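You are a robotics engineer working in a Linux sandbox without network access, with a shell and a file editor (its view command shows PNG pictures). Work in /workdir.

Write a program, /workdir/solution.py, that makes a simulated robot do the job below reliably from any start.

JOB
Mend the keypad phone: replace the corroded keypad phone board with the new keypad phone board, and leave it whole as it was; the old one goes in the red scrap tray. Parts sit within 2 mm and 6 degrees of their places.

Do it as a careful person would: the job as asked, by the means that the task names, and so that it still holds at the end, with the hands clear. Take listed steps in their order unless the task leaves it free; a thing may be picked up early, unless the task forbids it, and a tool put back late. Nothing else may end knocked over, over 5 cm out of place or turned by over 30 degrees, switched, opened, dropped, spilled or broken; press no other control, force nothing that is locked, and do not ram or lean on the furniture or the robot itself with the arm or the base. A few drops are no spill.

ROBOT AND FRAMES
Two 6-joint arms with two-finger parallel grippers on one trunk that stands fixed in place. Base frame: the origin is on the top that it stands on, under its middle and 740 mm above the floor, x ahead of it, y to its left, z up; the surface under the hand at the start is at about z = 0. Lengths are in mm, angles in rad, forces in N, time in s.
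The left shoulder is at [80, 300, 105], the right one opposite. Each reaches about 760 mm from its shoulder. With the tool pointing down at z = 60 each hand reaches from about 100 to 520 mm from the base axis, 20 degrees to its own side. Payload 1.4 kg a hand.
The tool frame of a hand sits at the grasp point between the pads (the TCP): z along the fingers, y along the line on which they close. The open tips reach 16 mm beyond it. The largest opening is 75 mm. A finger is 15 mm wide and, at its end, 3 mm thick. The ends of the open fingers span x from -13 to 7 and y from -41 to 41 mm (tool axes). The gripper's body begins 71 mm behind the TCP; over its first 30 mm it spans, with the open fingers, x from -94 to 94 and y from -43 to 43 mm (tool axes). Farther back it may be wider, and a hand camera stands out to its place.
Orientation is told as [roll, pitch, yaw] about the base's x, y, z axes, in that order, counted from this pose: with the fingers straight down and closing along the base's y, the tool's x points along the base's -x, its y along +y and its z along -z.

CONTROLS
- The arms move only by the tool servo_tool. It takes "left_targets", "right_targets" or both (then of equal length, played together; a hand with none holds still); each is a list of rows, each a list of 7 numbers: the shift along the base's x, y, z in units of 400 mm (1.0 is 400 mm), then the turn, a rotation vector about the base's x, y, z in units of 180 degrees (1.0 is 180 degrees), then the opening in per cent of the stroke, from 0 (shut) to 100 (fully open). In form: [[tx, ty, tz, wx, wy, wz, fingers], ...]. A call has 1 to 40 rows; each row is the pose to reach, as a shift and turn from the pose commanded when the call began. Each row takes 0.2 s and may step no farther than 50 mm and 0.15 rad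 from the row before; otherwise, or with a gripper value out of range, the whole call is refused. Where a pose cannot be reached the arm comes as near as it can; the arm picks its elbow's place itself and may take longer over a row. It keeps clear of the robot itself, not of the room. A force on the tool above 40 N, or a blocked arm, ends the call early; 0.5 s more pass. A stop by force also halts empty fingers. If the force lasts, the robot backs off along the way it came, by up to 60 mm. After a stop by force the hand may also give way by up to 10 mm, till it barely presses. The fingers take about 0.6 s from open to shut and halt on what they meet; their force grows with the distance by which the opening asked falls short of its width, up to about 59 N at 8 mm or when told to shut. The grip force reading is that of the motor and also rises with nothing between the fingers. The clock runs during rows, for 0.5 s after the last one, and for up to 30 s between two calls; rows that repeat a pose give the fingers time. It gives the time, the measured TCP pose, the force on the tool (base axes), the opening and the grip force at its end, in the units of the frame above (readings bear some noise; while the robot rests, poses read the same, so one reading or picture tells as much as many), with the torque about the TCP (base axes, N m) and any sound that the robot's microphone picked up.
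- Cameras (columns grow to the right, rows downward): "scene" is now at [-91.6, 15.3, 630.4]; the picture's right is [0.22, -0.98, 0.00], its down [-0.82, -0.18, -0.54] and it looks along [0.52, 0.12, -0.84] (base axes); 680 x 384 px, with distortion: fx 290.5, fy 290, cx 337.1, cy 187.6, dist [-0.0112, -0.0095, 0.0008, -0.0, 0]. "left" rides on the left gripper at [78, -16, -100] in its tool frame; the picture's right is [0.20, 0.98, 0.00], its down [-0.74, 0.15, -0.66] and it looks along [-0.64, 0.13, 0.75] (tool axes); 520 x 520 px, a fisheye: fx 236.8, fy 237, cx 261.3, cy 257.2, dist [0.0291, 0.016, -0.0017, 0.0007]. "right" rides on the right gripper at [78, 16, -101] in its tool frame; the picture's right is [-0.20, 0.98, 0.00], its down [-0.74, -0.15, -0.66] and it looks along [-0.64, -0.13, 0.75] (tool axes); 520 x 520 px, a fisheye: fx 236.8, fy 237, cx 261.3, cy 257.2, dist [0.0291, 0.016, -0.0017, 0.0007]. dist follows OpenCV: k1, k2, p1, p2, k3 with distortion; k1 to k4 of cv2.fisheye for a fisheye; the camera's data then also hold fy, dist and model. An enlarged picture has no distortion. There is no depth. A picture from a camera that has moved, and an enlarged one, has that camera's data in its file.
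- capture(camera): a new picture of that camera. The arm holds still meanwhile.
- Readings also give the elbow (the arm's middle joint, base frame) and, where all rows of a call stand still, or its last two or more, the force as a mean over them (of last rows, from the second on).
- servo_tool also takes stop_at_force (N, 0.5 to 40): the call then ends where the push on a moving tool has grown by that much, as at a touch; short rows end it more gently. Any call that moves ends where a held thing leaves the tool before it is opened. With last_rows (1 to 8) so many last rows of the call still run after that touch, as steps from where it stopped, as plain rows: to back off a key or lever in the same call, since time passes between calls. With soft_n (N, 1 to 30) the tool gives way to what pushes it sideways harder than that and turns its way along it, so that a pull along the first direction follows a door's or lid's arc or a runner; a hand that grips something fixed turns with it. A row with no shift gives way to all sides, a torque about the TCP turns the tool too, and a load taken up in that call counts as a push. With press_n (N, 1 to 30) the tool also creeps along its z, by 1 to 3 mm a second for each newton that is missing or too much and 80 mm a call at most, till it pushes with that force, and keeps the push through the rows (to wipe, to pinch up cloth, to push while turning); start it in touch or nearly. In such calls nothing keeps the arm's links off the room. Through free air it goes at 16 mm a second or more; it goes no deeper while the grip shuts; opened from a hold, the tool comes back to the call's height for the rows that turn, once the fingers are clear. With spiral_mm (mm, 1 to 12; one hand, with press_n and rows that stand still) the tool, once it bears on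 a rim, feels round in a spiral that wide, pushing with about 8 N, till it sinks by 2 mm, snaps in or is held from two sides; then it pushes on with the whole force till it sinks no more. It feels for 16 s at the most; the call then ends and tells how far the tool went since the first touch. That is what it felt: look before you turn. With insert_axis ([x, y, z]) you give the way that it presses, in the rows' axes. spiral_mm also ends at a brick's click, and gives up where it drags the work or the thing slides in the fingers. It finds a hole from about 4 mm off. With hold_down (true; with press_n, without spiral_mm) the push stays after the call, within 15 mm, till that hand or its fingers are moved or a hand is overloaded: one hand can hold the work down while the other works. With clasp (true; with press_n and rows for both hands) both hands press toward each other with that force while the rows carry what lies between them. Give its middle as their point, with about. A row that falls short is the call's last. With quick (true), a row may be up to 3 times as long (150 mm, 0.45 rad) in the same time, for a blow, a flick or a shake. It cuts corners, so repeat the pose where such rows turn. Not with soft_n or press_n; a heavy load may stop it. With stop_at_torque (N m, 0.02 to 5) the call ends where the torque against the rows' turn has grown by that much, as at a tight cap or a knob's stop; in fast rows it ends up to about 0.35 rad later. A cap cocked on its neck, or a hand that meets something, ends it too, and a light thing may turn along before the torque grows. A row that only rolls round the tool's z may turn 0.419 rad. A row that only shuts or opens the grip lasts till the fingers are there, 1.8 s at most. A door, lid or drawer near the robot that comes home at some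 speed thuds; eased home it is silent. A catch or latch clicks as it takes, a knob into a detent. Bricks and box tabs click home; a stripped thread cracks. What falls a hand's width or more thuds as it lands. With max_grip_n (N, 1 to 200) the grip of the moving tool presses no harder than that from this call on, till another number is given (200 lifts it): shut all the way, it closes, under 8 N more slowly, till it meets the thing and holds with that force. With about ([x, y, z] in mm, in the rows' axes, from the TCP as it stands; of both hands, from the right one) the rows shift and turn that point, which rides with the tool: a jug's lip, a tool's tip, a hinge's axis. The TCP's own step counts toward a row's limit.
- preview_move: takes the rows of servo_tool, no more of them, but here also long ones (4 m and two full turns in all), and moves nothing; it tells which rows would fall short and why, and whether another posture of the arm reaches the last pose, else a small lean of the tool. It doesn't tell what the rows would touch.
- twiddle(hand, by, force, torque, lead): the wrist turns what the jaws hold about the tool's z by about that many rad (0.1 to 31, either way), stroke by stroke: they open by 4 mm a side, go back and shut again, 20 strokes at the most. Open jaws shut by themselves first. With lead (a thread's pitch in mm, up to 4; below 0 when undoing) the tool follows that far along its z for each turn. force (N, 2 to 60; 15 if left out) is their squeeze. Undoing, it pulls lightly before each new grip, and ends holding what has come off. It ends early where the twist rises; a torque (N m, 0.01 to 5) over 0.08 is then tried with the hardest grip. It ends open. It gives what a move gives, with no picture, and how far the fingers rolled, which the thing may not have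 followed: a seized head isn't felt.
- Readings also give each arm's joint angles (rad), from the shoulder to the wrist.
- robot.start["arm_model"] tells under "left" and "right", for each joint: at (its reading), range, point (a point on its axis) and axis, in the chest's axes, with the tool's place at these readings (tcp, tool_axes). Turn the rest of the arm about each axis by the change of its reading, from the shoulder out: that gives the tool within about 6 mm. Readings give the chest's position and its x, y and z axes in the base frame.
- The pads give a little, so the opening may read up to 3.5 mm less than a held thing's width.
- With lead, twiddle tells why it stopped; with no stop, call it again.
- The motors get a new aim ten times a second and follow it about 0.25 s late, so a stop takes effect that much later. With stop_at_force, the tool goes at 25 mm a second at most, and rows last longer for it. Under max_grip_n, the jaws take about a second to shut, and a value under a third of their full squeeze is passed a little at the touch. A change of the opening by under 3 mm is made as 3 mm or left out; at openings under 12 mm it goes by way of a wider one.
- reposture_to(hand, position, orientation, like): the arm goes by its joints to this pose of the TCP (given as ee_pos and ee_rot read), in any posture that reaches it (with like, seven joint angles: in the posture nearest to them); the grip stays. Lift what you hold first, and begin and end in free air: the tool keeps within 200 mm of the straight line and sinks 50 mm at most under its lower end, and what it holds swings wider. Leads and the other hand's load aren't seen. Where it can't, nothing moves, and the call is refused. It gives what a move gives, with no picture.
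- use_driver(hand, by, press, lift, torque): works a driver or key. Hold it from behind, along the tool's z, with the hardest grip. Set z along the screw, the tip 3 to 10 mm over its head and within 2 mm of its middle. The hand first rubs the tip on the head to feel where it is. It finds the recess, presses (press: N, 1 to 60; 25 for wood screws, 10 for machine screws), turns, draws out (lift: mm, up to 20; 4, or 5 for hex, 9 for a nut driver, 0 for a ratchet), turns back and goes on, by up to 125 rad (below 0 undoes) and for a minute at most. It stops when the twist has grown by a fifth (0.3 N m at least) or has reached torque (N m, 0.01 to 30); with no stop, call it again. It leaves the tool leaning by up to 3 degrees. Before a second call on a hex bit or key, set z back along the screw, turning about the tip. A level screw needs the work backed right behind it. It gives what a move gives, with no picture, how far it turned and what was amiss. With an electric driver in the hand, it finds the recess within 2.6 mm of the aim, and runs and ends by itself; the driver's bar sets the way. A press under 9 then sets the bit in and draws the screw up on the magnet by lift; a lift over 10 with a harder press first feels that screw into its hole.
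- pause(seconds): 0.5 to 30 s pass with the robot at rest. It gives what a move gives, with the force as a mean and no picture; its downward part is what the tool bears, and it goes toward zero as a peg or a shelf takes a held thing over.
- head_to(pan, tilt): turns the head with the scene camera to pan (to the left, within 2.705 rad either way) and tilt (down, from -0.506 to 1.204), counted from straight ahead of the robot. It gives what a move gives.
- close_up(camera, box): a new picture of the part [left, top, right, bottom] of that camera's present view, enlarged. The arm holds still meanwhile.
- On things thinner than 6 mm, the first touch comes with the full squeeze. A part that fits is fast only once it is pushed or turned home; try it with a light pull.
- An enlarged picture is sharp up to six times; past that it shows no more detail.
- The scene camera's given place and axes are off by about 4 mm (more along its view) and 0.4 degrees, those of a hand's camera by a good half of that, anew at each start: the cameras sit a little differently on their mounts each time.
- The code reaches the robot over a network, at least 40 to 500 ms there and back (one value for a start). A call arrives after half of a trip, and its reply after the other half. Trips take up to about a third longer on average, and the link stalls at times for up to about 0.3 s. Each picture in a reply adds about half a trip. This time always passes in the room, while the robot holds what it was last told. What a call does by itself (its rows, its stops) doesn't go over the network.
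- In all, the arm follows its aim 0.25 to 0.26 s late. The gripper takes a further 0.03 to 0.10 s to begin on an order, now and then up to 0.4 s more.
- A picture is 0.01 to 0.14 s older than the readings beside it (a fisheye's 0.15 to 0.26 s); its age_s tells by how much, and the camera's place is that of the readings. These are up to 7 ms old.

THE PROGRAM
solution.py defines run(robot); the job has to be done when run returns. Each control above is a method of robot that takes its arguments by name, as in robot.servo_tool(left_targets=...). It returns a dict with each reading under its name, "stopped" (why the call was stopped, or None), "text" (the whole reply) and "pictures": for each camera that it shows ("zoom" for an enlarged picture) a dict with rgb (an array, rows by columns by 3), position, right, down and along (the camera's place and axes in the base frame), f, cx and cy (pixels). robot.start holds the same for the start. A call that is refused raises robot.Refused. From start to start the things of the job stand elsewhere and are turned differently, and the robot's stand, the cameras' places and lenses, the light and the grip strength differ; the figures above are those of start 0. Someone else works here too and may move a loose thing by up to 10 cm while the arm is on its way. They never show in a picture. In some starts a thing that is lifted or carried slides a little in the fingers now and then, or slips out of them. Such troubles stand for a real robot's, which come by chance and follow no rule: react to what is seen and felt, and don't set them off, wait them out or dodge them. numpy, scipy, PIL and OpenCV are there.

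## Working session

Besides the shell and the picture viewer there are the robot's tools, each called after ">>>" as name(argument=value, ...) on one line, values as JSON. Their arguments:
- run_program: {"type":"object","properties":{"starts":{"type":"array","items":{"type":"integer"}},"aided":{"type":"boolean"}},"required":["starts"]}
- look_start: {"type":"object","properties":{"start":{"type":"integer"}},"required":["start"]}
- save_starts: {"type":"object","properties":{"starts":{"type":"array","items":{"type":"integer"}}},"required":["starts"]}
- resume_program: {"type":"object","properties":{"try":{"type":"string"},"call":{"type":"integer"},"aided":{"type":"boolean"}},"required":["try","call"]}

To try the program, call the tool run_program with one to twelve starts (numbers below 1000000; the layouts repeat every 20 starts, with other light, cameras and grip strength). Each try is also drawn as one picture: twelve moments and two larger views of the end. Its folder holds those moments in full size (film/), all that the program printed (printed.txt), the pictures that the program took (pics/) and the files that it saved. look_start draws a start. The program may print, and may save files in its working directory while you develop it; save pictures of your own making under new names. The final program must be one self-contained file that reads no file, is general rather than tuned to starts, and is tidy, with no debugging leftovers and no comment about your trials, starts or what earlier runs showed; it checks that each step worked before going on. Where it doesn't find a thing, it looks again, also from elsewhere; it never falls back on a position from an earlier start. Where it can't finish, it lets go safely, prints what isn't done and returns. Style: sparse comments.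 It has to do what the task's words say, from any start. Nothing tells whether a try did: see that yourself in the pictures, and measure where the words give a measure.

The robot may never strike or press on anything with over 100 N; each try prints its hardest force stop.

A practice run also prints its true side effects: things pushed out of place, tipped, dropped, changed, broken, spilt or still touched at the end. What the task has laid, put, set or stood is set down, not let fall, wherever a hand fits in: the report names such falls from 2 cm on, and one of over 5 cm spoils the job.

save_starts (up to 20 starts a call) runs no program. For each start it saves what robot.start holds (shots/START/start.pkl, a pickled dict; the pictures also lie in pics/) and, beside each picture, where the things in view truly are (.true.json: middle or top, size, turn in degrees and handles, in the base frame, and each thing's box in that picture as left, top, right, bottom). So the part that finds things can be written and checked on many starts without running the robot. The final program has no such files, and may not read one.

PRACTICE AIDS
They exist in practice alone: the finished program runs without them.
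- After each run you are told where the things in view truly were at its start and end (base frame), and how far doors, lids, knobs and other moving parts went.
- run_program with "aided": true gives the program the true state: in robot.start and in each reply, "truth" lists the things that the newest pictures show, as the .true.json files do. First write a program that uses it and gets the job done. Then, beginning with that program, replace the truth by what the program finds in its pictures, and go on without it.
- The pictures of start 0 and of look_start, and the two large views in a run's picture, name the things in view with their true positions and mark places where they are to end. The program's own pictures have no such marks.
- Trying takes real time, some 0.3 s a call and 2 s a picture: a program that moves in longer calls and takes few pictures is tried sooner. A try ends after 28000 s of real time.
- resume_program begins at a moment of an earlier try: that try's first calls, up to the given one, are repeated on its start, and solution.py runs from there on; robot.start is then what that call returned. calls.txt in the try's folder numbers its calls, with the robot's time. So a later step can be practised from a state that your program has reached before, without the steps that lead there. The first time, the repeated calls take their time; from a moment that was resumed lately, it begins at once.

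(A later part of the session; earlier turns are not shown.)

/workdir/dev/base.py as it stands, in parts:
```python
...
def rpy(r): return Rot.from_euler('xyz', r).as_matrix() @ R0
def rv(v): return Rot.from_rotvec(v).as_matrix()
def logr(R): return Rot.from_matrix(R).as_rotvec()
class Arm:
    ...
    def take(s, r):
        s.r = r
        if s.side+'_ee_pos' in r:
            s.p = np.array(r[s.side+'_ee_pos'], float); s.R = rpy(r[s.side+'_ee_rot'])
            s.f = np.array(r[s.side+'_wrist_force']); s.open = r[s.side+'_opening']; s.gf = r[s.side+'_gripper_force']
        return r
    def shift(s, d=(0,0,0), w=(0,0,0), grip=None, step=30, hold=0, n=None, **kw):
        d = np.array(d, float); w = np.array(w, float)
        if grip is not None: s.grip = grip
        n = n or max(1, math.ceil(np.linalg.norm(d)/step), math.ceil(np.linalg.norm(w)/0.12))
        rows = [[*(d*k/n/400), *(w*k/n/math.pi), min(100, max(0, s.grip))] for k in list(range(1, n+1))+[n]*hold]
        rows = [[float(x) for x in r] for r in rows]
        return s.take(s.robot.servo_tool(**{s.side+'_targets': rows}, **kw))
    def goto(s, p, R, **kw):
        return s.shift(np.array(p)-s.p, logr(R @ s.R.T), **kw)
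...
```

View /workdir/pics/m2.png

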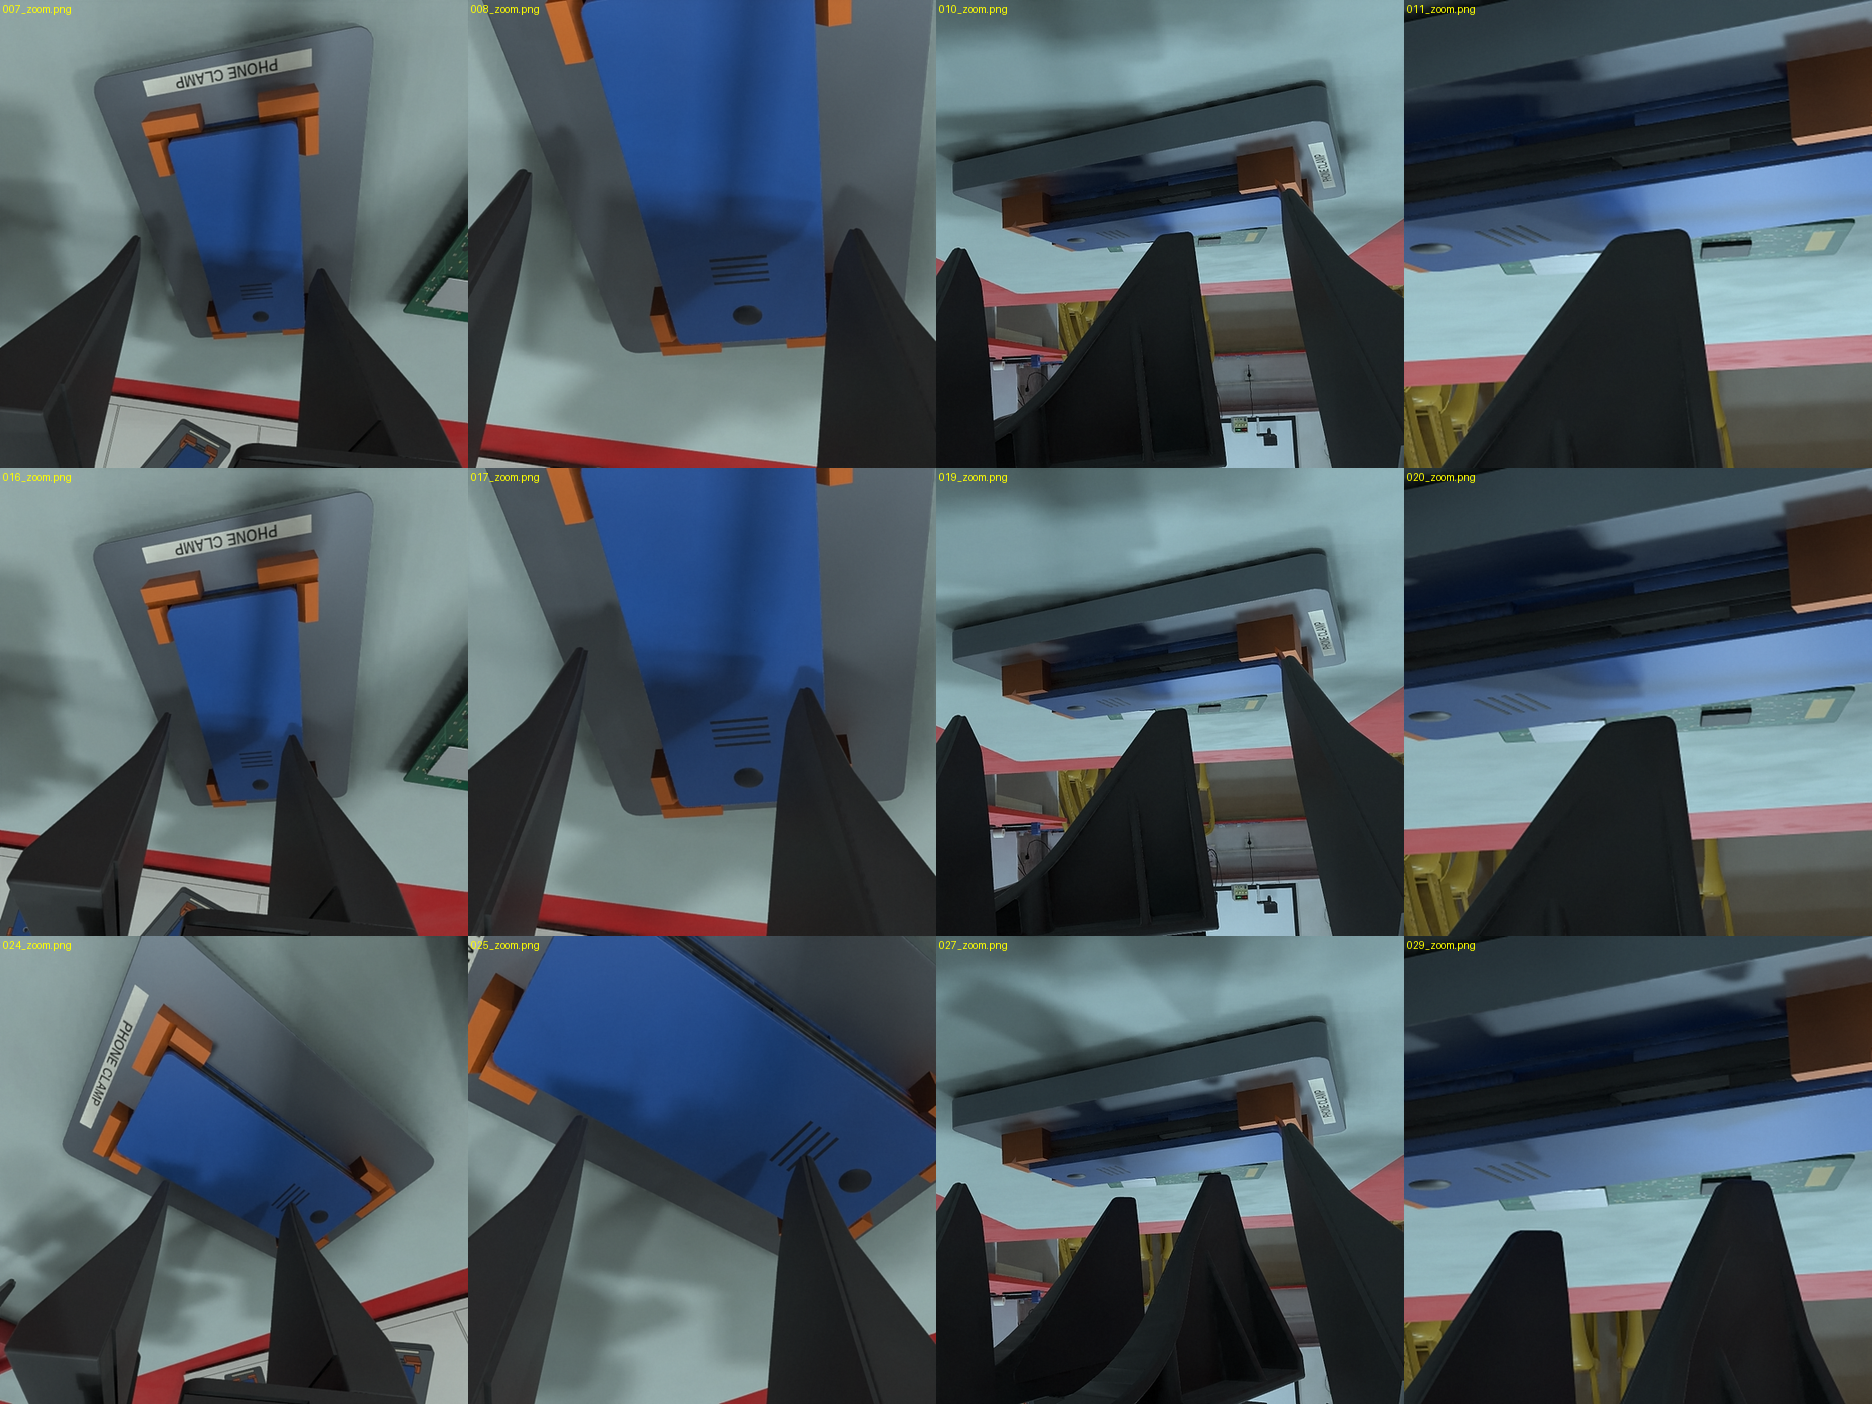

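View /workdir/pics/m.png

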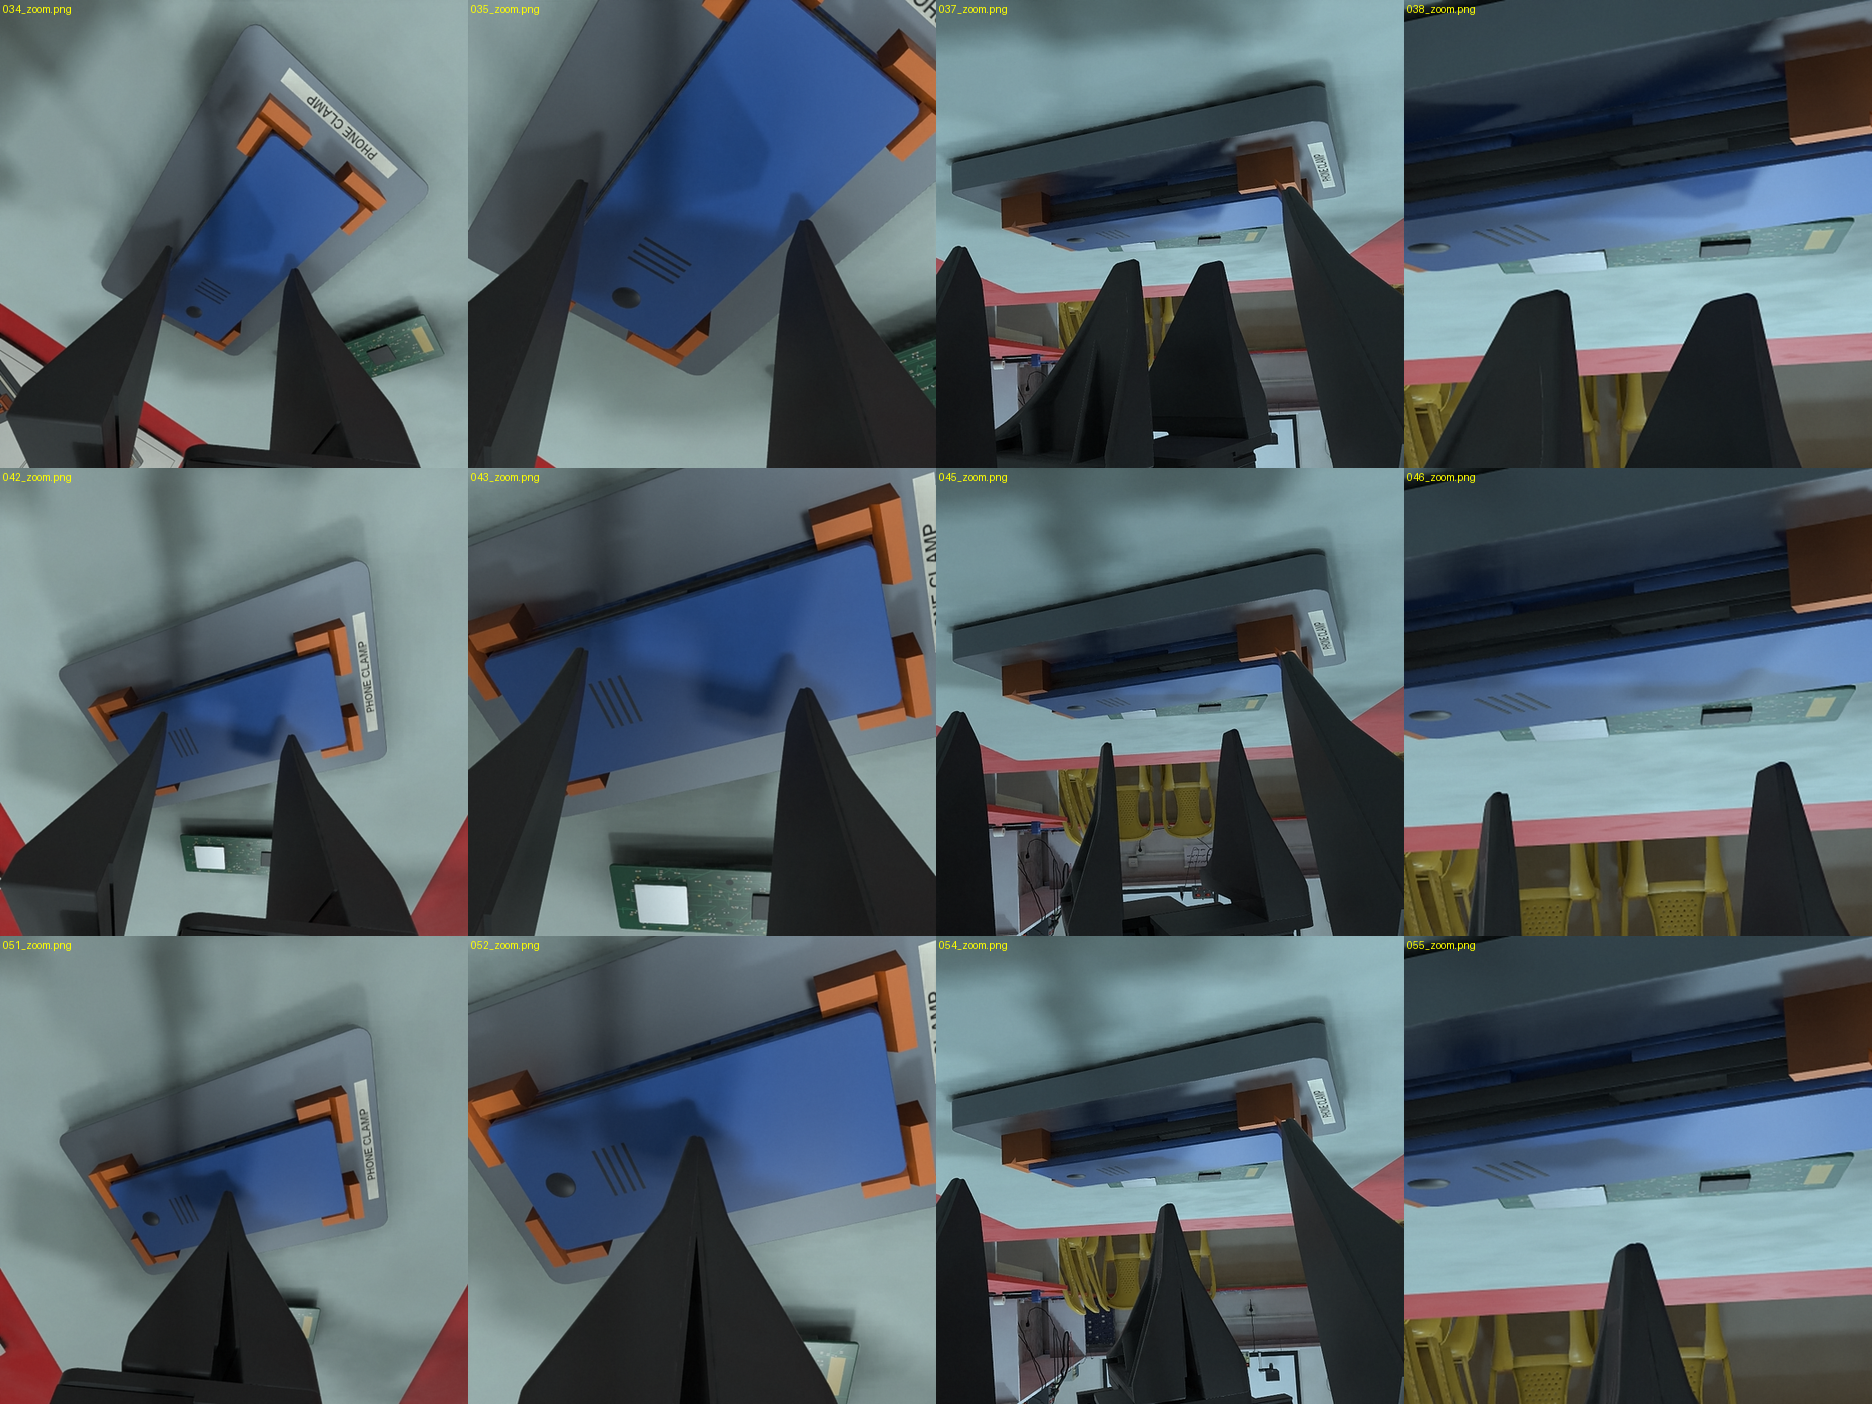

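```bash
cd /workdir; cat > dev/e4.py <<'E'
def run(robot):
    L = Arm(robot, 'left')
    R = rpy([0,0,-0.3]); P=np.array([340,90,60.])
    L.goto(P,R); L.goto(P,R,hold=2)
    cp = L.p.copy(); cR = L.R.copy(); p0=L.p.copy(); Rz=L.R.copy()
    def rep(tag):
        print(tag, 'cmd', cp-p0, np.degrees(logr(cR@Rz.T)), 'read', L.p-p0, np.degrees(logr(L.R@Rz.T)), 'f', L.f, 't', L.r['time_s'])
    for ax in (2,0,1):
        for s in [-1]*6+[1]*10+[-1]*4:
            d=np.zeros(3); d[ax]=0.6*s; L.shift(d); cp+=d; rep('ax%d'%ax)
    for ax in (0,1,2):
        for s in [-1]*4+[1]*7+[-1]*3:
            w=np.zeros(3); w[ax]=math.radians(0.4*s); L.shift(w=w); cR=rv(w)@cR; rep('rot%d'%ax)
    for k in range(3):
        L.take(robot.pause(seconds=2)); rep('pause')
    rng=np.random.default_rng(0)
    for hold in (0,5):
        for k in range(8):
            tgt=p0+rng.uniform(-6,6,3); d=tgt-cp; L.shift(d,hold=hold); cp+=d; print('hold',hold,d,'err',L.p-cp,np.degrees(logr(L.R@cR.T)))
E
cat dev/base.py dev/e4.py > solution.py
```

```text
(no output)
```

>>> run_program(starts=[9])

```text
start 9: the program ran to its end; ended at 111 s after 123 calls; force stops 0; side effects: none; picture: runs/006_start9/film.png
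truly, at the start (base frame, mm): phone clamp middle [336.0, 150.0, 18.0], turned -70.0 degrees; new keypad phone board middle [322.0, 271.0, 15.0], turned -88.0 degrees; blue front shell middle [336.0, 150.0, 22.0], turned -70.0 degrees; black middle frame middle [336.0, 150.0, 26.0], turned -70.0 degrees; blue battery cover middle [336.0, 150.0, 31.0], turned -70.0 degrees; red scrap tray inside top [334.0, -169.0, 8.0], turned -88.0 degrees; red scrap tray middle [334.0, -169.0, 14.0], turned -88.0 degrees; water damage lesson board middle [347.0, 101.0, 7.0], turned -88.0 degrees; leaflet middle [642.0, 136.0, 133.0], turned -91.0 degrees
truly, at the end (base frame, mm): phone clamp middle [336.0, 150.0, 18.0], turned -70.0 degrees; new keypad phone board middle [322.0, 271.0, 15.0], turned -88.0 degrees; blue front shell middle [336.0, 150.0, 22.0], turned -70.0 degrees; black middle frame middle [336.0, 150.0, 26.0], turned -70.0 degrees; blue battery cover middle [336.0, 150.0, 31.0], turned -70.0 degrees; red scrap tray inside top [334.0, -169.0, 8.0], turned -88.0 degrees; water damage lesson board middle [347.0, 101.0, 7.0], turned -88.0 degrees; red scrap tray middle [334.0, -169.0, 14.0], turned -88.0 degrees; leaflet middle [642.0, 136.0, 133.0], turned -91.0 degrees
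read [ 0.8 -1.2 -0.5] [ 0.09  0.27 -1.09] f [ 0.8  0.  -0.7] t 75.1
rot2 cmd [0. 0. 0.] [ 0.  -0.  -1.2] read [ 0.9 -0.6 -0.4] [ 0.23  0.35 -1.09] f [-1.6  1.6 -0.6] t 75.9
rot2 cmd [0. 0. 0.] [ 0.  -0.  -0.8] read [ 1.  -0.8  0.4] [ 0.12  0.38 -0.69] f [ 2.2 -1.3  0.3] t 76.7
rot2 cmd [0. 0. 0.] [ 0.  -0.  -0.4] read [ 0.7 -1.2  0.2] [ 0.12  0.38 -0.52] f [-0.6 -0.3 -0.5] t 77.5
rot2 cmd [0. 0. 0.] [ 0. -0. -0.] read [ 0.8 -1.3  0.2] [ 0.1   0.33 -0.23] f [ 0.2  0.3 -0.3] t 78.2
rot2 cmd [0. 0. 0.] [ 0.  -0.   0.4] read [ 1.  -1.2  0.1] [ 0.16  0.31 -0.  ] f [-0.9 -0.1 -0.3] t 79.0
rot2 cmd [0. 0. 0.] [ 0.  -0.   0.8] read [ 0.9 -1.8  0.2] [0.12 0.38 0.52] f [-0.9  0.9  0. ] t 79.8
rot2 cmd [0. 0. 0.] [ 0.  -0.   1.2] read [ 1.1 -1.3  0.3] [0.23 0.35 0.97] f [ 1.2 -0.6  0.3] t 80.6
rot2 cmd [0. 0. 0.] [ 0.  -0.   0.8] read [ 0.4 -1.5  0.4] [0.24 0.41 0.86] f [-0.3 -0.4 -0.2] t 81.4
rot2 cmd [0. 0. 0.] [ 0.  -0.   0.4] read [ 0.9 -1.1  0.4] [0.23 0.35 0.69] f [ 3.4 -3.   1.1] t 82.2
rot2 cmd [0. 0. 0.] [ 0. -0. -0.] read [-0.1 -1.3  0.3] [0.39 0.48 0.29] f [-1.9  0.7 -0.6] t 83.0
pause cmd [0. 0. 0.] [ 0. -0. -0.] read [ 0.  -1.4  0.4] [0.35 0.37 0.29] f [-0.4  0.4 -0.6] t 85.6
pause cmd [0. 0. 0.] [ 0. -0. -0.] read [ 0.1 -1.5  0.5] [0.35 0.37 0.29] f [-1.  -0.1  0.2] t 88.2
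pause cmd [0. 0. 0.] [ 0. -0. -0.] read [ 0.1 -1.5  0.5] [0.35 0.37 0.29] f [ 0.7  0.6 -1. ] t 90.7
hold 0 [ 1.64 -2.76 -5.51] err [-0.24 -0.84  2.01] [0.23 0.35 0.17]
hold 0 [-7.45  6.52 10.46] err [ 1.2  -2.56 -1.35] [0.24 0.4  0.17]
hold 0 [ 7.08 -1.01 -4.43] err [-1.98 -1.95  1.88] [0.23 0.35 0.17]
hold 0 [ 3.94  1.04 -6.49] err [-0.32 -2.79  1.97] [0.19 0.24 0.29]
hold 0 [-0.93 -9.39  8.72] err [ 1.51 -1.9   1.84] [-0.02 -0.05  0.11]
hold 0 [-8.18  9.96 -2.26] err [ 0.19 -2.76 -1.  ] [0.35 0.37 0.29]
hold 0 [ 1.49 -5.29 -6.16] err [-0.6  -1.07  3.26] [0.05 0.16 0.11]
hold 0 [-2.11  2.98  7.43] err [-0.69 -1.75 -2.27] [0.42 0.59 0.17]
hold 5 [ 5.89 -3.44  4.2 ] err [-0.88 -2.1   2.73] [-0.05 -0.16  0.17]
hold 5 [ 4.39  3.62 -4.16] err [-0.57 -3.03  2.19] [-0.02 -0.05  0.17]
hold 5 [-3.51 -3.56 -6.18] err [ 0.54 -1.37  2.88] [-0.02 -0.05  0.17]
hold 5 [0.4  1.64 2.1 ] err [ 0.74 -2.2   0.68] [0.02 0.05 0.29]
hold 5 [-2.83  4.37  7.49] err [ 0.47 -2.97 -1.81] [0.24 0.4  0.17]
hold 5 [-1.54 -3.82 -7.35] err [ 1.01 -0.96  2.04] [0.16 0.13 0.17]
hold 5 [ 2.84 -2.8   0.84] err [ 0.07 -0.95  2.1 ] [-0.02 -0.05  0.11]
hold 5 [ 3.55 -1.33  2.78] err [-0.38 -2.13  1.82] [-0.02 -0.05  0.11]
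```

```bash
cd /workdir; d=$(ls -d runs/*_start9|tail -1); cat $d/printed.txt
```

```text
ax2 cmd [ 0.   0.  -0.6] [0. 0. 0.] read [-0.1 -0.2 -0.2] [0. 0. 0.] f [-1.7  1.6  0.9] t 4.1
ax2 cmd [ 0.   0.  -1.2] [0. 0. 0.] read [-0.1 -0.2 -0.1] [0. 0. 0.] f [-1.1  0.8 -0.8] t 4.9
ax2 cmd [ 0.   0.  -1.8] [0. 0. 0.] read [-0.1 -0.3 -0.1] [0. 0. 0.] f [-1.4  1.1  0.5] t 5.7
ax2 cmd [ 0.   0.  -2.4] [0. 0. 0.] read [-0.1 -0.4 -0.2] [0. 0. 0.] f [-0.7  1.1  1.2] t 6.5
ax2 cmd [ 0.  0. -3.] [0. 0. 0.] read [-0.1 -0.4 -0.2] [0. 0. 0.] f [-0.3  0.   0.4] t 7.2
ax2 cmd [ 0.   0.  -3.6] [0. 0. 0.] read [ 0.5 -0.8 -0.7] [-0.03 -0.11  0.  ] f [0.3 0.5 0.6] t 8.0
ax2 cmd [ 0.  0. -3.] [0. 0. 0.] read [ 0.3 -0.9 -0.9] [-0.02 -0.05 -0.11] f [-0.5  0.7 -1.4] t 8.8
ax2 cmd [ 0.   0.  -2.4] [0. 0. 0.] read [ 0.7 -0.9 -0.4] [-0.02 -0.05 -0.11] f [ 0.1  0.4 -0.5] t 9.6
ax2 cmd [ 0.   0.  -1.8] [0. 0. 0.] read [ 0.7 -1.  -0.4] [-0.02 -0.05 -0.11] f [-1.3  0.8  0. ] t 10.3
ax2 cmd [ 0.   0.  -1.2] [0. 0. 0.] read [ 0.9 -1.2  1.5] [-0.03 -0.11 -0.11] f [-0.7  1.7 -0.8] t 11.1
ax2 cmd [ 0.   0.  -0.6] [0. 0. 0.] read [ 0.9 -1.2  1.5] [-0.03 -0.11 -0.11] f [-1.4  0.2 -1.1] t 11.9
ax2 cmd [0. 0. 0.] [0. 0. 0.] read [ 0.9 -1.2  1.5] [-0.03 -0.11 -0.11] f [-1.   1.  -0.8] t 12.7
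ax2 cmd [0.  0.  0.6] [0. 0. 0.] read [ 1.1 -1.6  2. ] [0. 0. 0.] f [-0.7  0.7 -0.5] t 13.5
ax2 cmd [0.  0.  1.2] [0. 0. 0.] read [ 1.  -1.4  2.1] [0.02 0.05 0.  ] f [-0.4  0.3 -0.3] t 14.2
ax2 cmd [0.  0.  1.8] [0. 0. 0.] read [ 1.1 -1.5  3.3] [0. 0. 0.] f [-0.6  1.5  0.6] t 15.0
ax2 cmd [0.  0.  2.4] [0. 0. 0.] read [ 1.2 -1.5  3.4] [0. 0. 0.] f [-0.5  0.5 -0.7] t 15.8
ax2 cmd [0.  0.  1.8] [0. 0. 0.] read [ 1.2 -1.5  3.4] [0. 0. 0.] f [-0.9  0.2 -0.7] t 16.6
ax2 cmd [0.  0.  1.2] [0. 0. 0.] read [ 1.1 -1.5  3.3] [-0.02 -0.05 -0.11] f [-0.3  0.  -0.6] t 17.4
ax2 cmd [0.  0.  0.6] [0. 0. 0.] read [ 1.1 -1.5  3.3] [-0.02 -0.05 -0.11] f [-0.1 -0.6 -0.7] t 18.1
ax2 cmd [0. 0. 0.] [0. 0. 0.] read [ 0.7 -1.4  2.3] [ 0.13  0.02 -0.11] f [ 0.4 -0.6  0.1] t 18.9
ax0 cmd [-0.6  0.   0. ] [0. 0. 0.] read [ 0.7 -1.4  2.3] [ 0.13  0.02 -0.11] f [-0.1 -0.8  0.6] t 19.7
ax0 cmd [-1.2  0.   0. ] [0. 0. 0.] read [ 0.5 -1.3  2.2] [ 0.13  0.02 -0.11] f [-0.1 -0.1  0.5] t 20.5
ax0 cmd [-1.8  0.   0. ] [0. 0. 0.] read [-0.9 -1.   0.6] [0.19 0.24 0.  ] f [ 0.4 -0.7  0.8] t 21.2
ax0 cmd [-2.4  0.   0. ] [0. 0. 0.] read [-1.2 -0.8  0.4] [ 0.23  0.35 -0.  ] f [ 4.7 -2.9  1.1] t 22.0
ax0 cmd [-3.  0.  0.] [0. 0. 0.] read [-1.7 -1.   0. ] [ 0.35  0.37 -0.  ] f [ 1.1 -0.9 -0.2] t 22.8
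ax0 cmd [-3.6  0.   0. ] [0. 0. 0.] read [-2.  -1.4  0. ] [ 0.35  0.37 -0.  ] f [-0.1 -0.7 -0.1] t 23.6
ax0 cmd [-3.  0.  0.] [0. 0. 0.] read [-2.  -1.4  0. ] [ 0.35  0.37 -0.  ] f [0.4 0.  0.6] t 24.4
ax0 cmd [-2.4  0.   0. ] [0. 0. 0.] read [-2.  -1.4  0. ] [ 0.35  0.37 -0.  ] f [ 0.6 -0.7  0.2] t 25.1
ax0 cmd [-1.8  0.   0. ] [0. 0. 0.] read [-1.6 -1.   0. ] [ 0.35  0.37 -0.  ] f [0.3 0.3 0. ] t 25.9
ax0 cmd [-1.2  0.   0. ] [0. 0. 0.] read [-1.7 -1.1  0. ] [ 0.35  0.37 -0.  ] f [-0.8  0.9 -0.2] t 26.7
ax0 cmd [-0.6  0.   0. ] [0. 0. 0.] read [-1.2 -1.6  0.8] [0.19 0.24 0.  ] f [ 2.5 -1.3  0.2] t 27.6
ax0 cmd [0. 0. 0.] [0. 0. 0.] read [-0.8 -1.1  0.7] [0.19 0.24 0.11] f [-0.5  0.3 -0.4] t 28.4
ax0 cmd [0.6 0.  0. ] [0. 0. 0.] read [ 0.6 -1.3  1.1] [0.16 0.13 0.17] f [ 0.2 -0.2 -0.2] t 29.1
ax0 cmd [1.2 0.  0. ] [0. 0. 0.] read [ 1.1 -2.   1.8] [0.   0.   0.11] f [ 2.8 -2.  -0.5] t 29.9
ax0 cmd [1.8 0.  0. ] [0. 0. 0.] read [ 1.3 -1.7  1.7] [0.13 0.02 0.11] f [-1.4  0.2 -0.2] t 30.7
ax0 cmd [2.4 0.  0. ] [0. 0. 0.] read [ 2.1 -1.9  1.1] [0.13 0.02 0.11] f [-1.5  0.5 -0.7] t 31.5
ax0 cmd [1.8 0.  0. ] [0. 0. 0.] read [ 2.1 -1.9  1.2] [0.13 0.02 0.11] f [-1.3  0.2 -0.8] t 32.3
ax0 cmd [1.2 0.  0. ] [0. 0. 0.] read [ 1.7 -2.2  1. ] [0.13 0.02 0.11] f [ 1.8 -1.   0.5] t 33.0
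ax0 cmd [0.6 0.  0. ] [0. 0. 0.] read [ 1.8 -2.   1.1] [0.13 0.02 0.11] f [ 0.3 -1.4 -0.8] t 33.8
ax0 cmd [0. 0. 0.] [0. 0. 0.] read [ 1.2 -1.9  0.7] [0.16 0.13 0.  ] f [-0.2 -1.1  0.4] t 34.6
ax1 cmd [ 0.  -0.6  0. ] [0. 0. 0.] read [ 0.8 -2.3  0.6] [0.16 0.13 0.  ] f [ 1.8 -0.1 -0.4] t 35.4
ax1 cmd [ 0.  -1.2  0. ] [0. 0. 0.] read [ 1.2 -1.8  0.7] [0.16 0.13 0.06] f [0.1 0.5 0.8] t 36.2
ax1 cmd [ 0.  -1.8  0. ] [0. 0. 0.] read [ 0.7 -2.5  0.8] [0.16 0.13 0.  ] f [-0.8  0.2 -0.7] t 36.9
ax1 cmd [ 0.  -2.4  0. ] [0. 0. 0.] read [ 1.  -3.2  1.1] [0.14 0.08 0.  ] f [ 2.7 -2.2  0.9] t 37.7
ax1 cmd [ 0. -3.  0.] [0. 0. 0.] read [ 0.8 -3.4  1. ] [0.14 0.08 0.  ] f [-1.2  0.9  0.5] t 38.5
ax1 cmd [ 0.  -3.6  0. ] [0. 0. 0.] read [ 1.  -4.4  1.5] [0.14 0.08 0.  ] f [-1.8  1.9 -1.5] t 39.3
ax1 cmd [ 0. -3.  0.] [0. 0. 0.] read [ 1.3 -4.   1.6] [0. 0. 0.] f [-0.3  0.   0.2] t 40.1
ax1 cmd [ 0.  -2.4  0. ] [0. 0. 0.] read [ 0.7 -3.1  0.8] [0.16 0.13 0.11] f [-1.7  0.3 -0.5] t 40.9
ax1 cmd [ 0.  -1.8  0. ] [0. 0. 0.] read [ 0.6 -3.3  0.8] [0.16 0.13 0.  ] f [ 0.3 -0.5 -0.2] t 41.6
ax1 cmd [ 0.  -1.2  0. ] [0. 0. 0.] read [ 0.4 -2.7  0.5] [0.19 0.24 0.11] f [ 0.6 -0.9  1.3] t 42.4
ax1 cmd [ 0.  -0.6  0. ] [0. 0. 0.] read [ 0.4 -2.7  0.4] [0.19 0.24 0.11] f [ 0.  -0.8  0. ] t 43.2
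ax1 cmd [0. 0. 0.] [0. 0. 0.] read [ 0.4 -2.4  0.2] [0.19 0.24 0.11] f [ 1.3 -0.4  0. ] t 44.0
ax1 cmd [0.  0.6 0. ] [0. 0. 0.] read [-0.2 -1.2 -0.4] [0.32 0.44 0.06] f [ 0.8 -0.6  1.1] t 44.8
ax1 cmd [0.  1.2 0. ] [0. 0. 0.] read [-0.3 -1.2 -0.5] [0.32 0.44 0.06] f [ 0.5 -1.5  0.6] t 45.5
ax1 cmd [0.  1.8 0. ] [0. 0. 0.] read [-0.3 -1.2 -0.5] [0.32 0.44 0.06] f [ 1.  -0.5  0. ] t 46.3
ax1 cmd [0.  2.4 0. ] [0. 0. 0.] read [-0.2  0.  -0.5] [0.32 0.44 0.06] f [ 1.5 -2.1  0.2] t 47.1
ax1 cmd [0.  1.8 0. ] [0. 0. 0.] read [-0.3 -0.1 -0.5] [0.32 0.44 0.06] f [-0.5  0.1  0.4] t 47.9
ax1 cmd [0.  1.2 0. ] [0. 0. 0.] read [-0.5 -0.6 -0.5] [0.32 0.44 0.06] f [-0.8  1.7  0. ] t 48.6
ax1 cmd [0.  0.6 0. ] [0. 0. 0.] read [-0.5 -0.6 -0.5] [ 0.32  0.44 -0.  ] f [-1.5  0.9  0. ] t 49.4
ax1 cmd [0. 0. 0.] [0. 0. 0.] read [-0.7 -2.  -0.3] [ 0.32  0.26 -0.11] f [ 0.9 -0.4  0.4] t 50.2
rot0 cmd [0. 0. 0.] [-0.4  0.   0. ] read [-0.4 -1.3  0. ] [0.14 0.44 0.  ] f [-0.2 -0.4 -0.5] t 51.0
rot0 cmd [0. 0. 0.] [-0.8  0.   0. ] read [ 0.5 -1.8 -0.2] [-0.46  0.44  0.06] f [ 1.6 -1.3  0.7] t 51.8
rot0 cmd [0. 0. 0.] [-1.2  0.   0. ] read [ 0.4 -1.8 -0.3] [-0.46  0.44  0.06] f [ 0.4 -1.6  0.4] t 52.5
rot0 cmd [0. 0. 0.] [-1.6  0.   0. ] read [ 0.  -1.7 -0.7] [-1.1   0.52  0.17] f [ 1.3 -0.9  0.6] t 53.3
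rot0 cmd [0. 0. 0.] [-1.2  0.   0. ] read [ 0.3 -2.  -0.9] [-1.1   0.52  0.17] f [ 0.4 -0.8  0.2] t 54.1
rot0 cmd [0. 0. 0.] [-0.8  0.   0. ] read [ 0.  -1.8 -0.5] [-0.83  0.43  0.17] f [-2.3  0.7 -0.3] t 54.9
rot0 cmd [0. 0. 0.] [-0.4  0.   0. ] read [ 0.3 -1.6  0.3] [-0.38  0.12  0.06] f [-1.3  1.7 -1.1] t 55.6
rot0 cmd [0. 0. 0.] [-0.  0.  0.] read [ 0.4 -1.4  1.1] [-0.15  0.11  0.06] f [-1.6  0.7 -0.7] t 56.4
rot0 cmd [0. 0. 0.] [ 0.4  0.  -0. ] read [-0.3 -1.9  1. ] [0.07 0.04 0.06] f [-0.3  1.4  0. ] t 57.2
rot0 cmd [0. 0. 0.] [0.8 0.  0. ] read [ 0.3 -1.2  1.1] [0.47 0.16 0.06] f [-1.5  0.4 -0.1] t 58.0
rot0 cmd [0. 0. 0.] [ 1.2 -0.  -0. ] read [-0.7 -0.6  1.1] [ 1.05  0.28 -0.12] f [-3.4  2.9 -1.3] t 58.8
rot0 cmd [0. 0. 0.] [ 0.8 -0.  -0. ] read [ 0.8 -1.5  1.4] [ 0.83  0.16 -0.  ] f [ 1.8 -1.3  0.7] t 59.5
rot0 cmd [0. 0. 0.] [ 0.4 -0.  -0. ] read [-0.1 -1.4  0.1] [ 0.63  0.29 -0.  ] f [ 1.5 -1.4  0.6] t 60.3
rot0 cmd [0. 0. 0.] [-0. -0. -0.] read [ 0.2 -1.  -0.1] [0.52 0.32 0.11] f [-0.5 -0.8  0.4] t 61.1
rot1 cmd [0. 0. 0.] [ 0.  -0.4 -0. ] read [ 0.  -2.8 -0.8] [ 0.32  0.08 -0.11] f [ 4.7 -2.5  0.5] t 61.9
rot1 cmd [0. 0. 0.] [ 0.  -0.8  0. ] read [ 0.  -2.3 -1.5] [ 0.13 -0.16  0.  ] f [ 1.8 -1.   0.1] t 62.7
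rot1 cmd [0. 0. 0.] [ 0.  -1.2  0. ] read [ 0.1 -2.  -0.8] [-0.04 -0.89  0.  ] f [ 2.7 -0.9  0.2] t 63.5
rot1 cmd [0. 0. 0.] [ 0.  -1.6  0. ] read [-0.1 -1.7 -1.2] [-0.   -0.78  0.  ] f [ 0.8 -1.   0.8] t 64.2
rot1 cmd [0. 0. 0.] [ 0.  -1.2  0. ] read [-0.1 -1.7 -1.2] [-0.   -0.78  0.  ] f [ 1.3 -0.9  1.3] t 65.0
rot1 cmd [0. 0. 0.] [ 0.  -0.8  0. ] read [-0.8 -1.1 -0.8] [ 0.16 -0.47  0.  ] f [ 0.4  0.9 -0.4] t 65.8
rot1 cmd [0. 0. 0.] [ 0.  -0.4  0. ] read [ 0.1 -0.9  1.3] [ 0.04 -0.25  0.12] f [-4.9  1.6 -1.1] t 66.6
rot1 cmd [0. 0. 0.] [ 0. -0. -0.] read [-0.1 -1.4  1.1] [ 0.15 -0.29  0.12] f [-2.7  0.9 -0.7] t 67.3
rot1 cmd [0. 0. 0.] [0.  0.4 0. ] read [-0.6 -1.6  1.4] [0.05 0.16 0.  ] f [-2.   0.9 -0.4] t 68.1
rot1 cmd [0. 0. 0.] [ 0.   0.8 -0. ] read [-0.9 -1.5  1.8] [0.08 0.45 0.06] f [-1.1  1.4 -0.4] t 68.9
rot1 cmd [0. 0. 0.] [0.  1.2 0. ] read [-0.1 -1.6  1.1] [0.09 0.87 0.17] f [-4.6  2.7 -1.4] t 69.7
rot1 cmd [0. 0. 0.] [0.  0.8 0. ] read [ 0.2 -1.7  1.1] [0.09 0.87 0.17] f [-0.7  0.3 -0.7] t 70.5
rot1 cmd [0. 0. 0.] [ 0.   0.4 -0. ] read [ 0.5 -2.1  1. ] [0.04 0.71 0.12] f [ 0.7 -0.2  0.7] t 71.2
rot1 cmd [0. 0. 0.] [ 0. -0. -0.] read [-0.3 -1.5 -0.2] [0.17 0.55 0.06] f [ 1.3 -0.1  0.2] t 72.0
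rot2 cmd [0. 0. 0.] [ 0.  -0.  -0.4] read [-0.5 -1.7 -0.2] [ 0.25  0.4  -0.34] f [ 1.  -0.5  0.3] t 72.8
rot2 cmd [0. 0. 0.] [ 0.  -0.  -0.8] read [-0.3 -1.4 -0.2] [ 0.25  0.4  -0.17] f [-0.1  0.3  0.5] t 73.6
rot2 cmd [0. 0. 0.] [ 0.  -0.  -1.2] read [ 1.4 -0.5 -0.4] [ 0.1   0.33 -0.92] f [-2.8  1.9 -0.6] t 74.3
rot2 cmd [0. 0. 0.] [ 0.  -0.  -1.6] read [ 0.8 -1.2 -0.5] [ 0.09  0.27 -1.09] f [ 0.8  0.  -0.7] t 75.1
rot2 cmd [0. 0. 0.] [ 0.  -0.  -1.2] read [ 0.9 -0.6 -0.4] [ 0.23  0.35 -1.09] f [-1.6  1.6 -0.6] t 75.9
rot2 cmd [0. 0. 0.] [ 0.  -0.  -0.8] read [ 1.  -0.8  0.4] [ 0.12  0.38 -0.69] f [ 2.2 -1.3  0.3] t 76.7
rot2 cmd [0. 0. 0.] [ 0.  -0.  -0.4] read [ 0.7 -1.2  0.2] [ 0.12  0.38 -0.52] f [-0.6 -0.3 -0.5] t 77.5
rot2 cmd [0. 0. 0.] [ 0. -0. -0.] read [ 0.8 -1.3  0.2] [ 0.1   0.33 -0.23] f [ 0.2  0.3 -0.3] t 78.2
rot2 cmd [0. 0. 0.] [ 0.  -0.   0.4] read [ 1.  -1.2  0.1] [ 0.16  0.31 -0.  ] f [-0.9 -0.1 -0.3] t 79.0
rot2 cmd [0. 0. 0.] [ 0.  -0.   0.8] read [ 0.9 -1.8  0.2] [0.12 0.38 0.52] f [-0.9  0.9  0. ] t 79.8
rot2 cmd [0. 0. 0.] [ 0.  -0.   1.2] read [ 1.1 -1.3  0.3] [0.23 0.35 0.97] f [ 1.2 -0.6  0.3] t 80.6
rot2 cmd [0. 0. 0.] [ 0.  -0.   0.8] read [ 0.4 -1.5  0.4] [0.24 0.41 0.86] f [-0.3 -0.4 -0.2] t 81.4
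rot2 cmd [0. 0. 0.] [ 0.  -0.   0.4] read [ 0.9 -1.1  0.4] [0.23 0.35 0.69] f [ 3.4 -3.   1.1] t 82.2
rot2 cmd [0. 0. 0.] [ 0. -0. -0.] read [-0.1 -1.3  0.3] [0.39 0.48 0.29] f [-1.9  0.7 -0.6] t 83.0
pause cmd [0. 0. 0.] [ 0. -0. -0.] read [ 0.  -1.4  0.4] [0.35 0.37 0.29] f [-0.4  0.4 -0.6] t 85.6
pause cmd [0. 0. 0.] [ 0. -0. -0.] read [ 0.1 -1.5  0.5] [0.35 0.37 0.29] f [-1.  -0.1  0.2] t 88.2
pause cmd [0. 0. 0.] [ 0. -0. -0.] read [ 0.1 -1.5  0.5] [0.35 0.37 0.29] f [ 0.7  0.6 -1. ] t 90.7
hold 0 [ 1.64 -2.76 -5.51] err [-0.24 -0.84  2.01] [0.23 0.35 0.17]
hold 0 [-7.45  6.52 10.46] err [ 1.2  -2.56 -1.35] [0.24 0.4  0.17]
hold 0 [ 7.08 -1.01 -4.43] err [-1.98 -1.95  1.88] [0.23 0.35 0.17]
hold 0 [ 3.94  1.04 -6.49] err [-0.32 -2.79  1.97] [0.19 0.24 0.29]
hold 0 [-0.93 -9.39  8.72] err [ 1.51 -1.9   1.84] [-0.02 -0.05  0.11]
hold 0 [-8.18  9.96 -2.26] err [ 0.19 -2.76 -1.  ] [0.35 0.37 0.29]
hold 0 [ 1.49 -5.29 -6.16] err [-0.6  -1.07  3.26] [0.05 0.16 0.11]
hold 0 [-2.11  2.98  7.43] err [-0.69 -1.75 -2.27] [0.42 0.59 0.17]
hold 5 [ 5.89 -3.44  4.2 ] err [-0.88 -2.1   2.73] [-0.05 -0.16  0.17]
hold 5 [ 4.39  3.62 -4.16] err [-0.57 -3.03  2.19] [-0.02 -0.05  0.17]
hold 5 [-3.51 -3.56 -6.18] err [ 0.54 -1.37  2.88] [-0.02 -0.05  0.17]
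hold 5 [0.4  1.64 2.1 ] err [ 0.74 -2.2   0.68] [0.02 0.05 0.29]
hold 5 [-2.83  4.37  7.49] err [ 0.47 -2.97 -1.81] [0.24 0.4  0.17]
hold 5 [-1.54 -3.82 -7.35] err [ 1.01 -0.96  2.04] [0.16 0.13 0.17]
hold 5 [ 2.84 -2.8   0.84] err [ 0.07 -0.95  2.1 ] [-0.02 -0.05  0.11]
hold 5 [ 3.55 -1.33  2.78] err [-0.38 -2.13  1.82] [-0.02 -0.05  0.11]
```

```bash
cd /workdir; cat >> dev/base.py <<'E'
JI=[0,1,3,4,5,6]
def fk(model, q):
    T=np.eye(4); ax=[]; pt=[]
    for j in JI:
        a=np.array(model['axis'][j]); a=a/np.linalg.norm(a); p=np.array(model['point'][j])+[0,0,105]
        ax.append(T[:3,:3]@a); pt.append(T[:3,:3]@p+T[:3,3])
        S=np.eye(4); S[:3,:3]=rv(a*(q[j]-model['at'][j])); S[:3,3]=p-S[:3,:3]@p; T=T@S
    p=T[:3,:3]@(np.array(model['tcp'])+[0,0,105])+T[:3,3]; R=T[:3,:3]@np.array(model['tool_axes']).T
    ax=np.array(ax); J=np.vstack([np.cross(ax,p-np.array(pt)).T, ax.T])
    return p,R,J
E
cat > dev/e5.py <<'E'
def run(robot):
    L = Arm(robot, 'left'); model=robot.start['arm_model']['left']
    R = rpy([0,0,-0.3]); P=np.array([340,90,60.])
    L.goto(P,R); L.goto(P,R,hold=2)
    p,Rr,J=fk(model,L.r['left_joint angles']); print('fk',p-L.p,np.degrees(logr(Rr@L.R.T))); print(J)
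    Ji=np.linalg.inv(J)
    base=np.r_[L.p,0,0,0]; R_=L.R.copy(); cur=np.zeros(6)
    def err(): return np.r_[L.p-base[:3],logr(L.R@R_.T)]-cur
    def rows(X):
        nonlocal cur
        X=np.array(X); rr=[[*map(float,(x-cur)[:3]/400),*map(float,(x-cur)[3:]/math.pi),100] for x in X]
        L.take(robot.servo_tool(left_targets=rr)); cur=X[-1].copy()
    for j in range(6):
        out=[]
        for s in (1,-1,1,-1):
            dq=np.zeros(6); dq[j]=0.02*s
            rows(np.linspace(cur,J@dq,7)[1:]); out.append((Ji@err())[j]*1000)
        print('joint',j,np.array(out))
    rng=np.random.default_rng(0)
    def trial(name,make,n=8):
        E=[]
        for k in range(n):
            tgt=np.r_[rng.uniform(-5,5,3),rng.uniform(-.02,.02,3)]
            rows([tgt+J@q for q in make()]+[tgt]); E.append(err())
        E=np.array(E); Q=E@Ji.T*1000; E[:,3:]*=57.3
        print(name,'mean',E.mean(0),'std',E.std(0),'qstd',Q.std(0),'qmean',Q.mean(0))
    sg=np.array([1,1,1,1,1,1.])
    for amp in (0.010,0.018):
        for n,rep in ((12,1),(24,1),(12,2),(36,1)):
            trial(f'amp{amp} n{n} rep{rep}',lambda:[sg*amp*(1-k/n)*(-1)**k for k in range(n) for _ in range(rep)])
E
cat dev/base.py dev/e5.py > solution.py
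```

```text
(no output)
```

>>> run_program(starts=[9], aided=true)

```text
start 9: the program ran to its end; ended at 403 s after 90 calls; force stops 0; side effects: none; picture: runs/007_start9/film.png
truly, at the start (base frame, mm): phone clamp middle [336.0, 150.0, 18.0], turned -70.0 degrees; new keypad phone board middle [322.0, 271.0, 15.0], turned -88.0 degrees; blue front shell middle [336.0, 150.0, 22.0], turned -70.0 degrees; black middle frame middle [336.0, 150.0, 26.0], turned -70.0 degrees; blue battery cover middle [336.0, 150.0, 31.0], turned -70.0 degrees; red scrap tray inside top [334.0, -169.0, 8.0], turned -88.0 degrees; red scrap tray middle [334.0, -169.0, 14.0], turned -88.0 degrees; water damage lesson board middle [347.0, 101.0, 7.0], turned -88.0 degrees; leaflet middle [642.0, 136.0, 133.0], turned -91.0 degrees
truly, at the end (base frame, mm): phone clamp middle [336.0, 150.0, 18.0], turned -70.0 degrees; new keypad phone board middle [322.0, 271.0, 15.0], turned -88.0 degrees; blue front shell middle [336.0, 150.0, 22.0], turned -70.0 degrees; black middle frame middle [336.0, 150.0, 26.0], turned -70.0 degrees; blue battery cover middle [336.0, 150.0, 31.0], turned -70.0 degrees; red scrap tray inside top [334.0, -169.0, 8.0], turned -88.0 degrees; water damage lesson board middle [347.0, 101.0, 7.0], turned -88.0 degrees; red scrap tray middle [334.0, -169.0, 14.0], turned -88.0 degrees; leaflet middle [642.0, 136.0, 133.0], turned -91.0 degrees
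fk [ 0.2  -0.43  0.06] [ 0.04 -0.1  -0.11]
[[-210.23  -36.94 -229.41 -197.6    94.74  -13.06]
 [-280.2    25.6   159.    136.95  136.61  -42.01]
 [  -0.   -330.05 -208.13   41.13  -13.21    0.03]
 [   0.      0.57    0.57    0.57    0.82   -0.  ]
 [   0.      0.82    0.82    0.82   -0.57    0.  ]
 [  -1.      0.      0.      0.      0.      1.  ]]
joint 0 [3.73 5.33 2.65 7.53]
joint 1 [ 3.57 21.03  3.07 10.47]
joint 2 [-15.12 -23.61 -22.   -14.09]
joint 3 [12.82 21.54 13.35 22.12]
joint 4 [-3.83  8.11 -2.23  5.85]
joint 5 [-3.36  4.83 -6.57  8.11]
amp0.01 n12 rep1 mean [ 0.79 -1.52  1.14  0.22  0.18 -0.03] std [0.75 0.37 0.59 0.09 0.11 0.09] qstd [1.77 1.55 3.55 2.25 1.3  1.49] qmean [  2.62   9.98 -18.7   13.51   1.28   2.17]
amp0.01 n24 rep1 mean [ 0.96 -1.4   0.95  0.24  0.18  0.06] std [0.32 0.39 0.68 0.12 0.09 0.03] qstd [0.85 1.59 3.44 3.2  1.39 0.87] qmean [  2.15  10.5  -18.72  13.25   1.71   3.28]
amp0.01 n12 rep2 mean [ 1.05 -1.66  0.75  0.27  0.11  0.02] std [0.24 0.49 0.73 0.06 0.09 0.08] qstd [1.28 1.7  3.57 2.75 1.19 1.89] qmean [  3.1   10.72 -18.42  11.88   2.77   3.41]
amp0.01 n36 rep1 mean [ 0.85 -1.4   0.94  0.29  0.15  0.03] std [0.45 0.27 0.51 0.08 0.1  0.06] qstd [0.94 1.68 2.01 1.07 1.37 1.22] qmean [  2.75  10.1  -18.15  12.98   2.65   3.35]
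amp0.018 n12 rep1 mean [ 0.56 -1.76  0.67  0.29  0.24 -0.08] std [0.44 0.49 0.72 0.09 0.11 0.09] qstd [1.11 1.32 3.47 3.01 1.29 1.68] qmean [  3.78  11.6  -18.99  13.72   1.78   2.4 ]
amp0.018 n24 rep1 mean [ 0.92 -1.67  0.59  0.27  0.15  0.  ] std [0.45 0.47 0.73 0.1  0.12 0.09] qstd [1.04 1.36 2.76 2.46 1.08 1.58] qmean [  3.2   11.15 -18.3   12.06   2.43   3.21]
amp0.018 n12 rep2 mean [ 0.38 -1.65  0.65  0.23  0.2  -0.02] std [0.54 0.38 0.46 0.14 0.12 0.08] qstd [1.01 1.25 1.81 2.23 1.85 1.4 ] qmean [  3.51   9.5  -15.98  11.56   1.34   3.11]
amp0.018 n36 rep1 mean [ 0.9  -1.59  1.13  0.24  0.19  0.  ] std [0.36 0.23 0.41 0.08 0.1  0.09] qstd [0.71 2.28 2.96 2.18 1.39 1.57] qmean [  2.65  10.74 -19.75  14.09   1.5    2.67]
```

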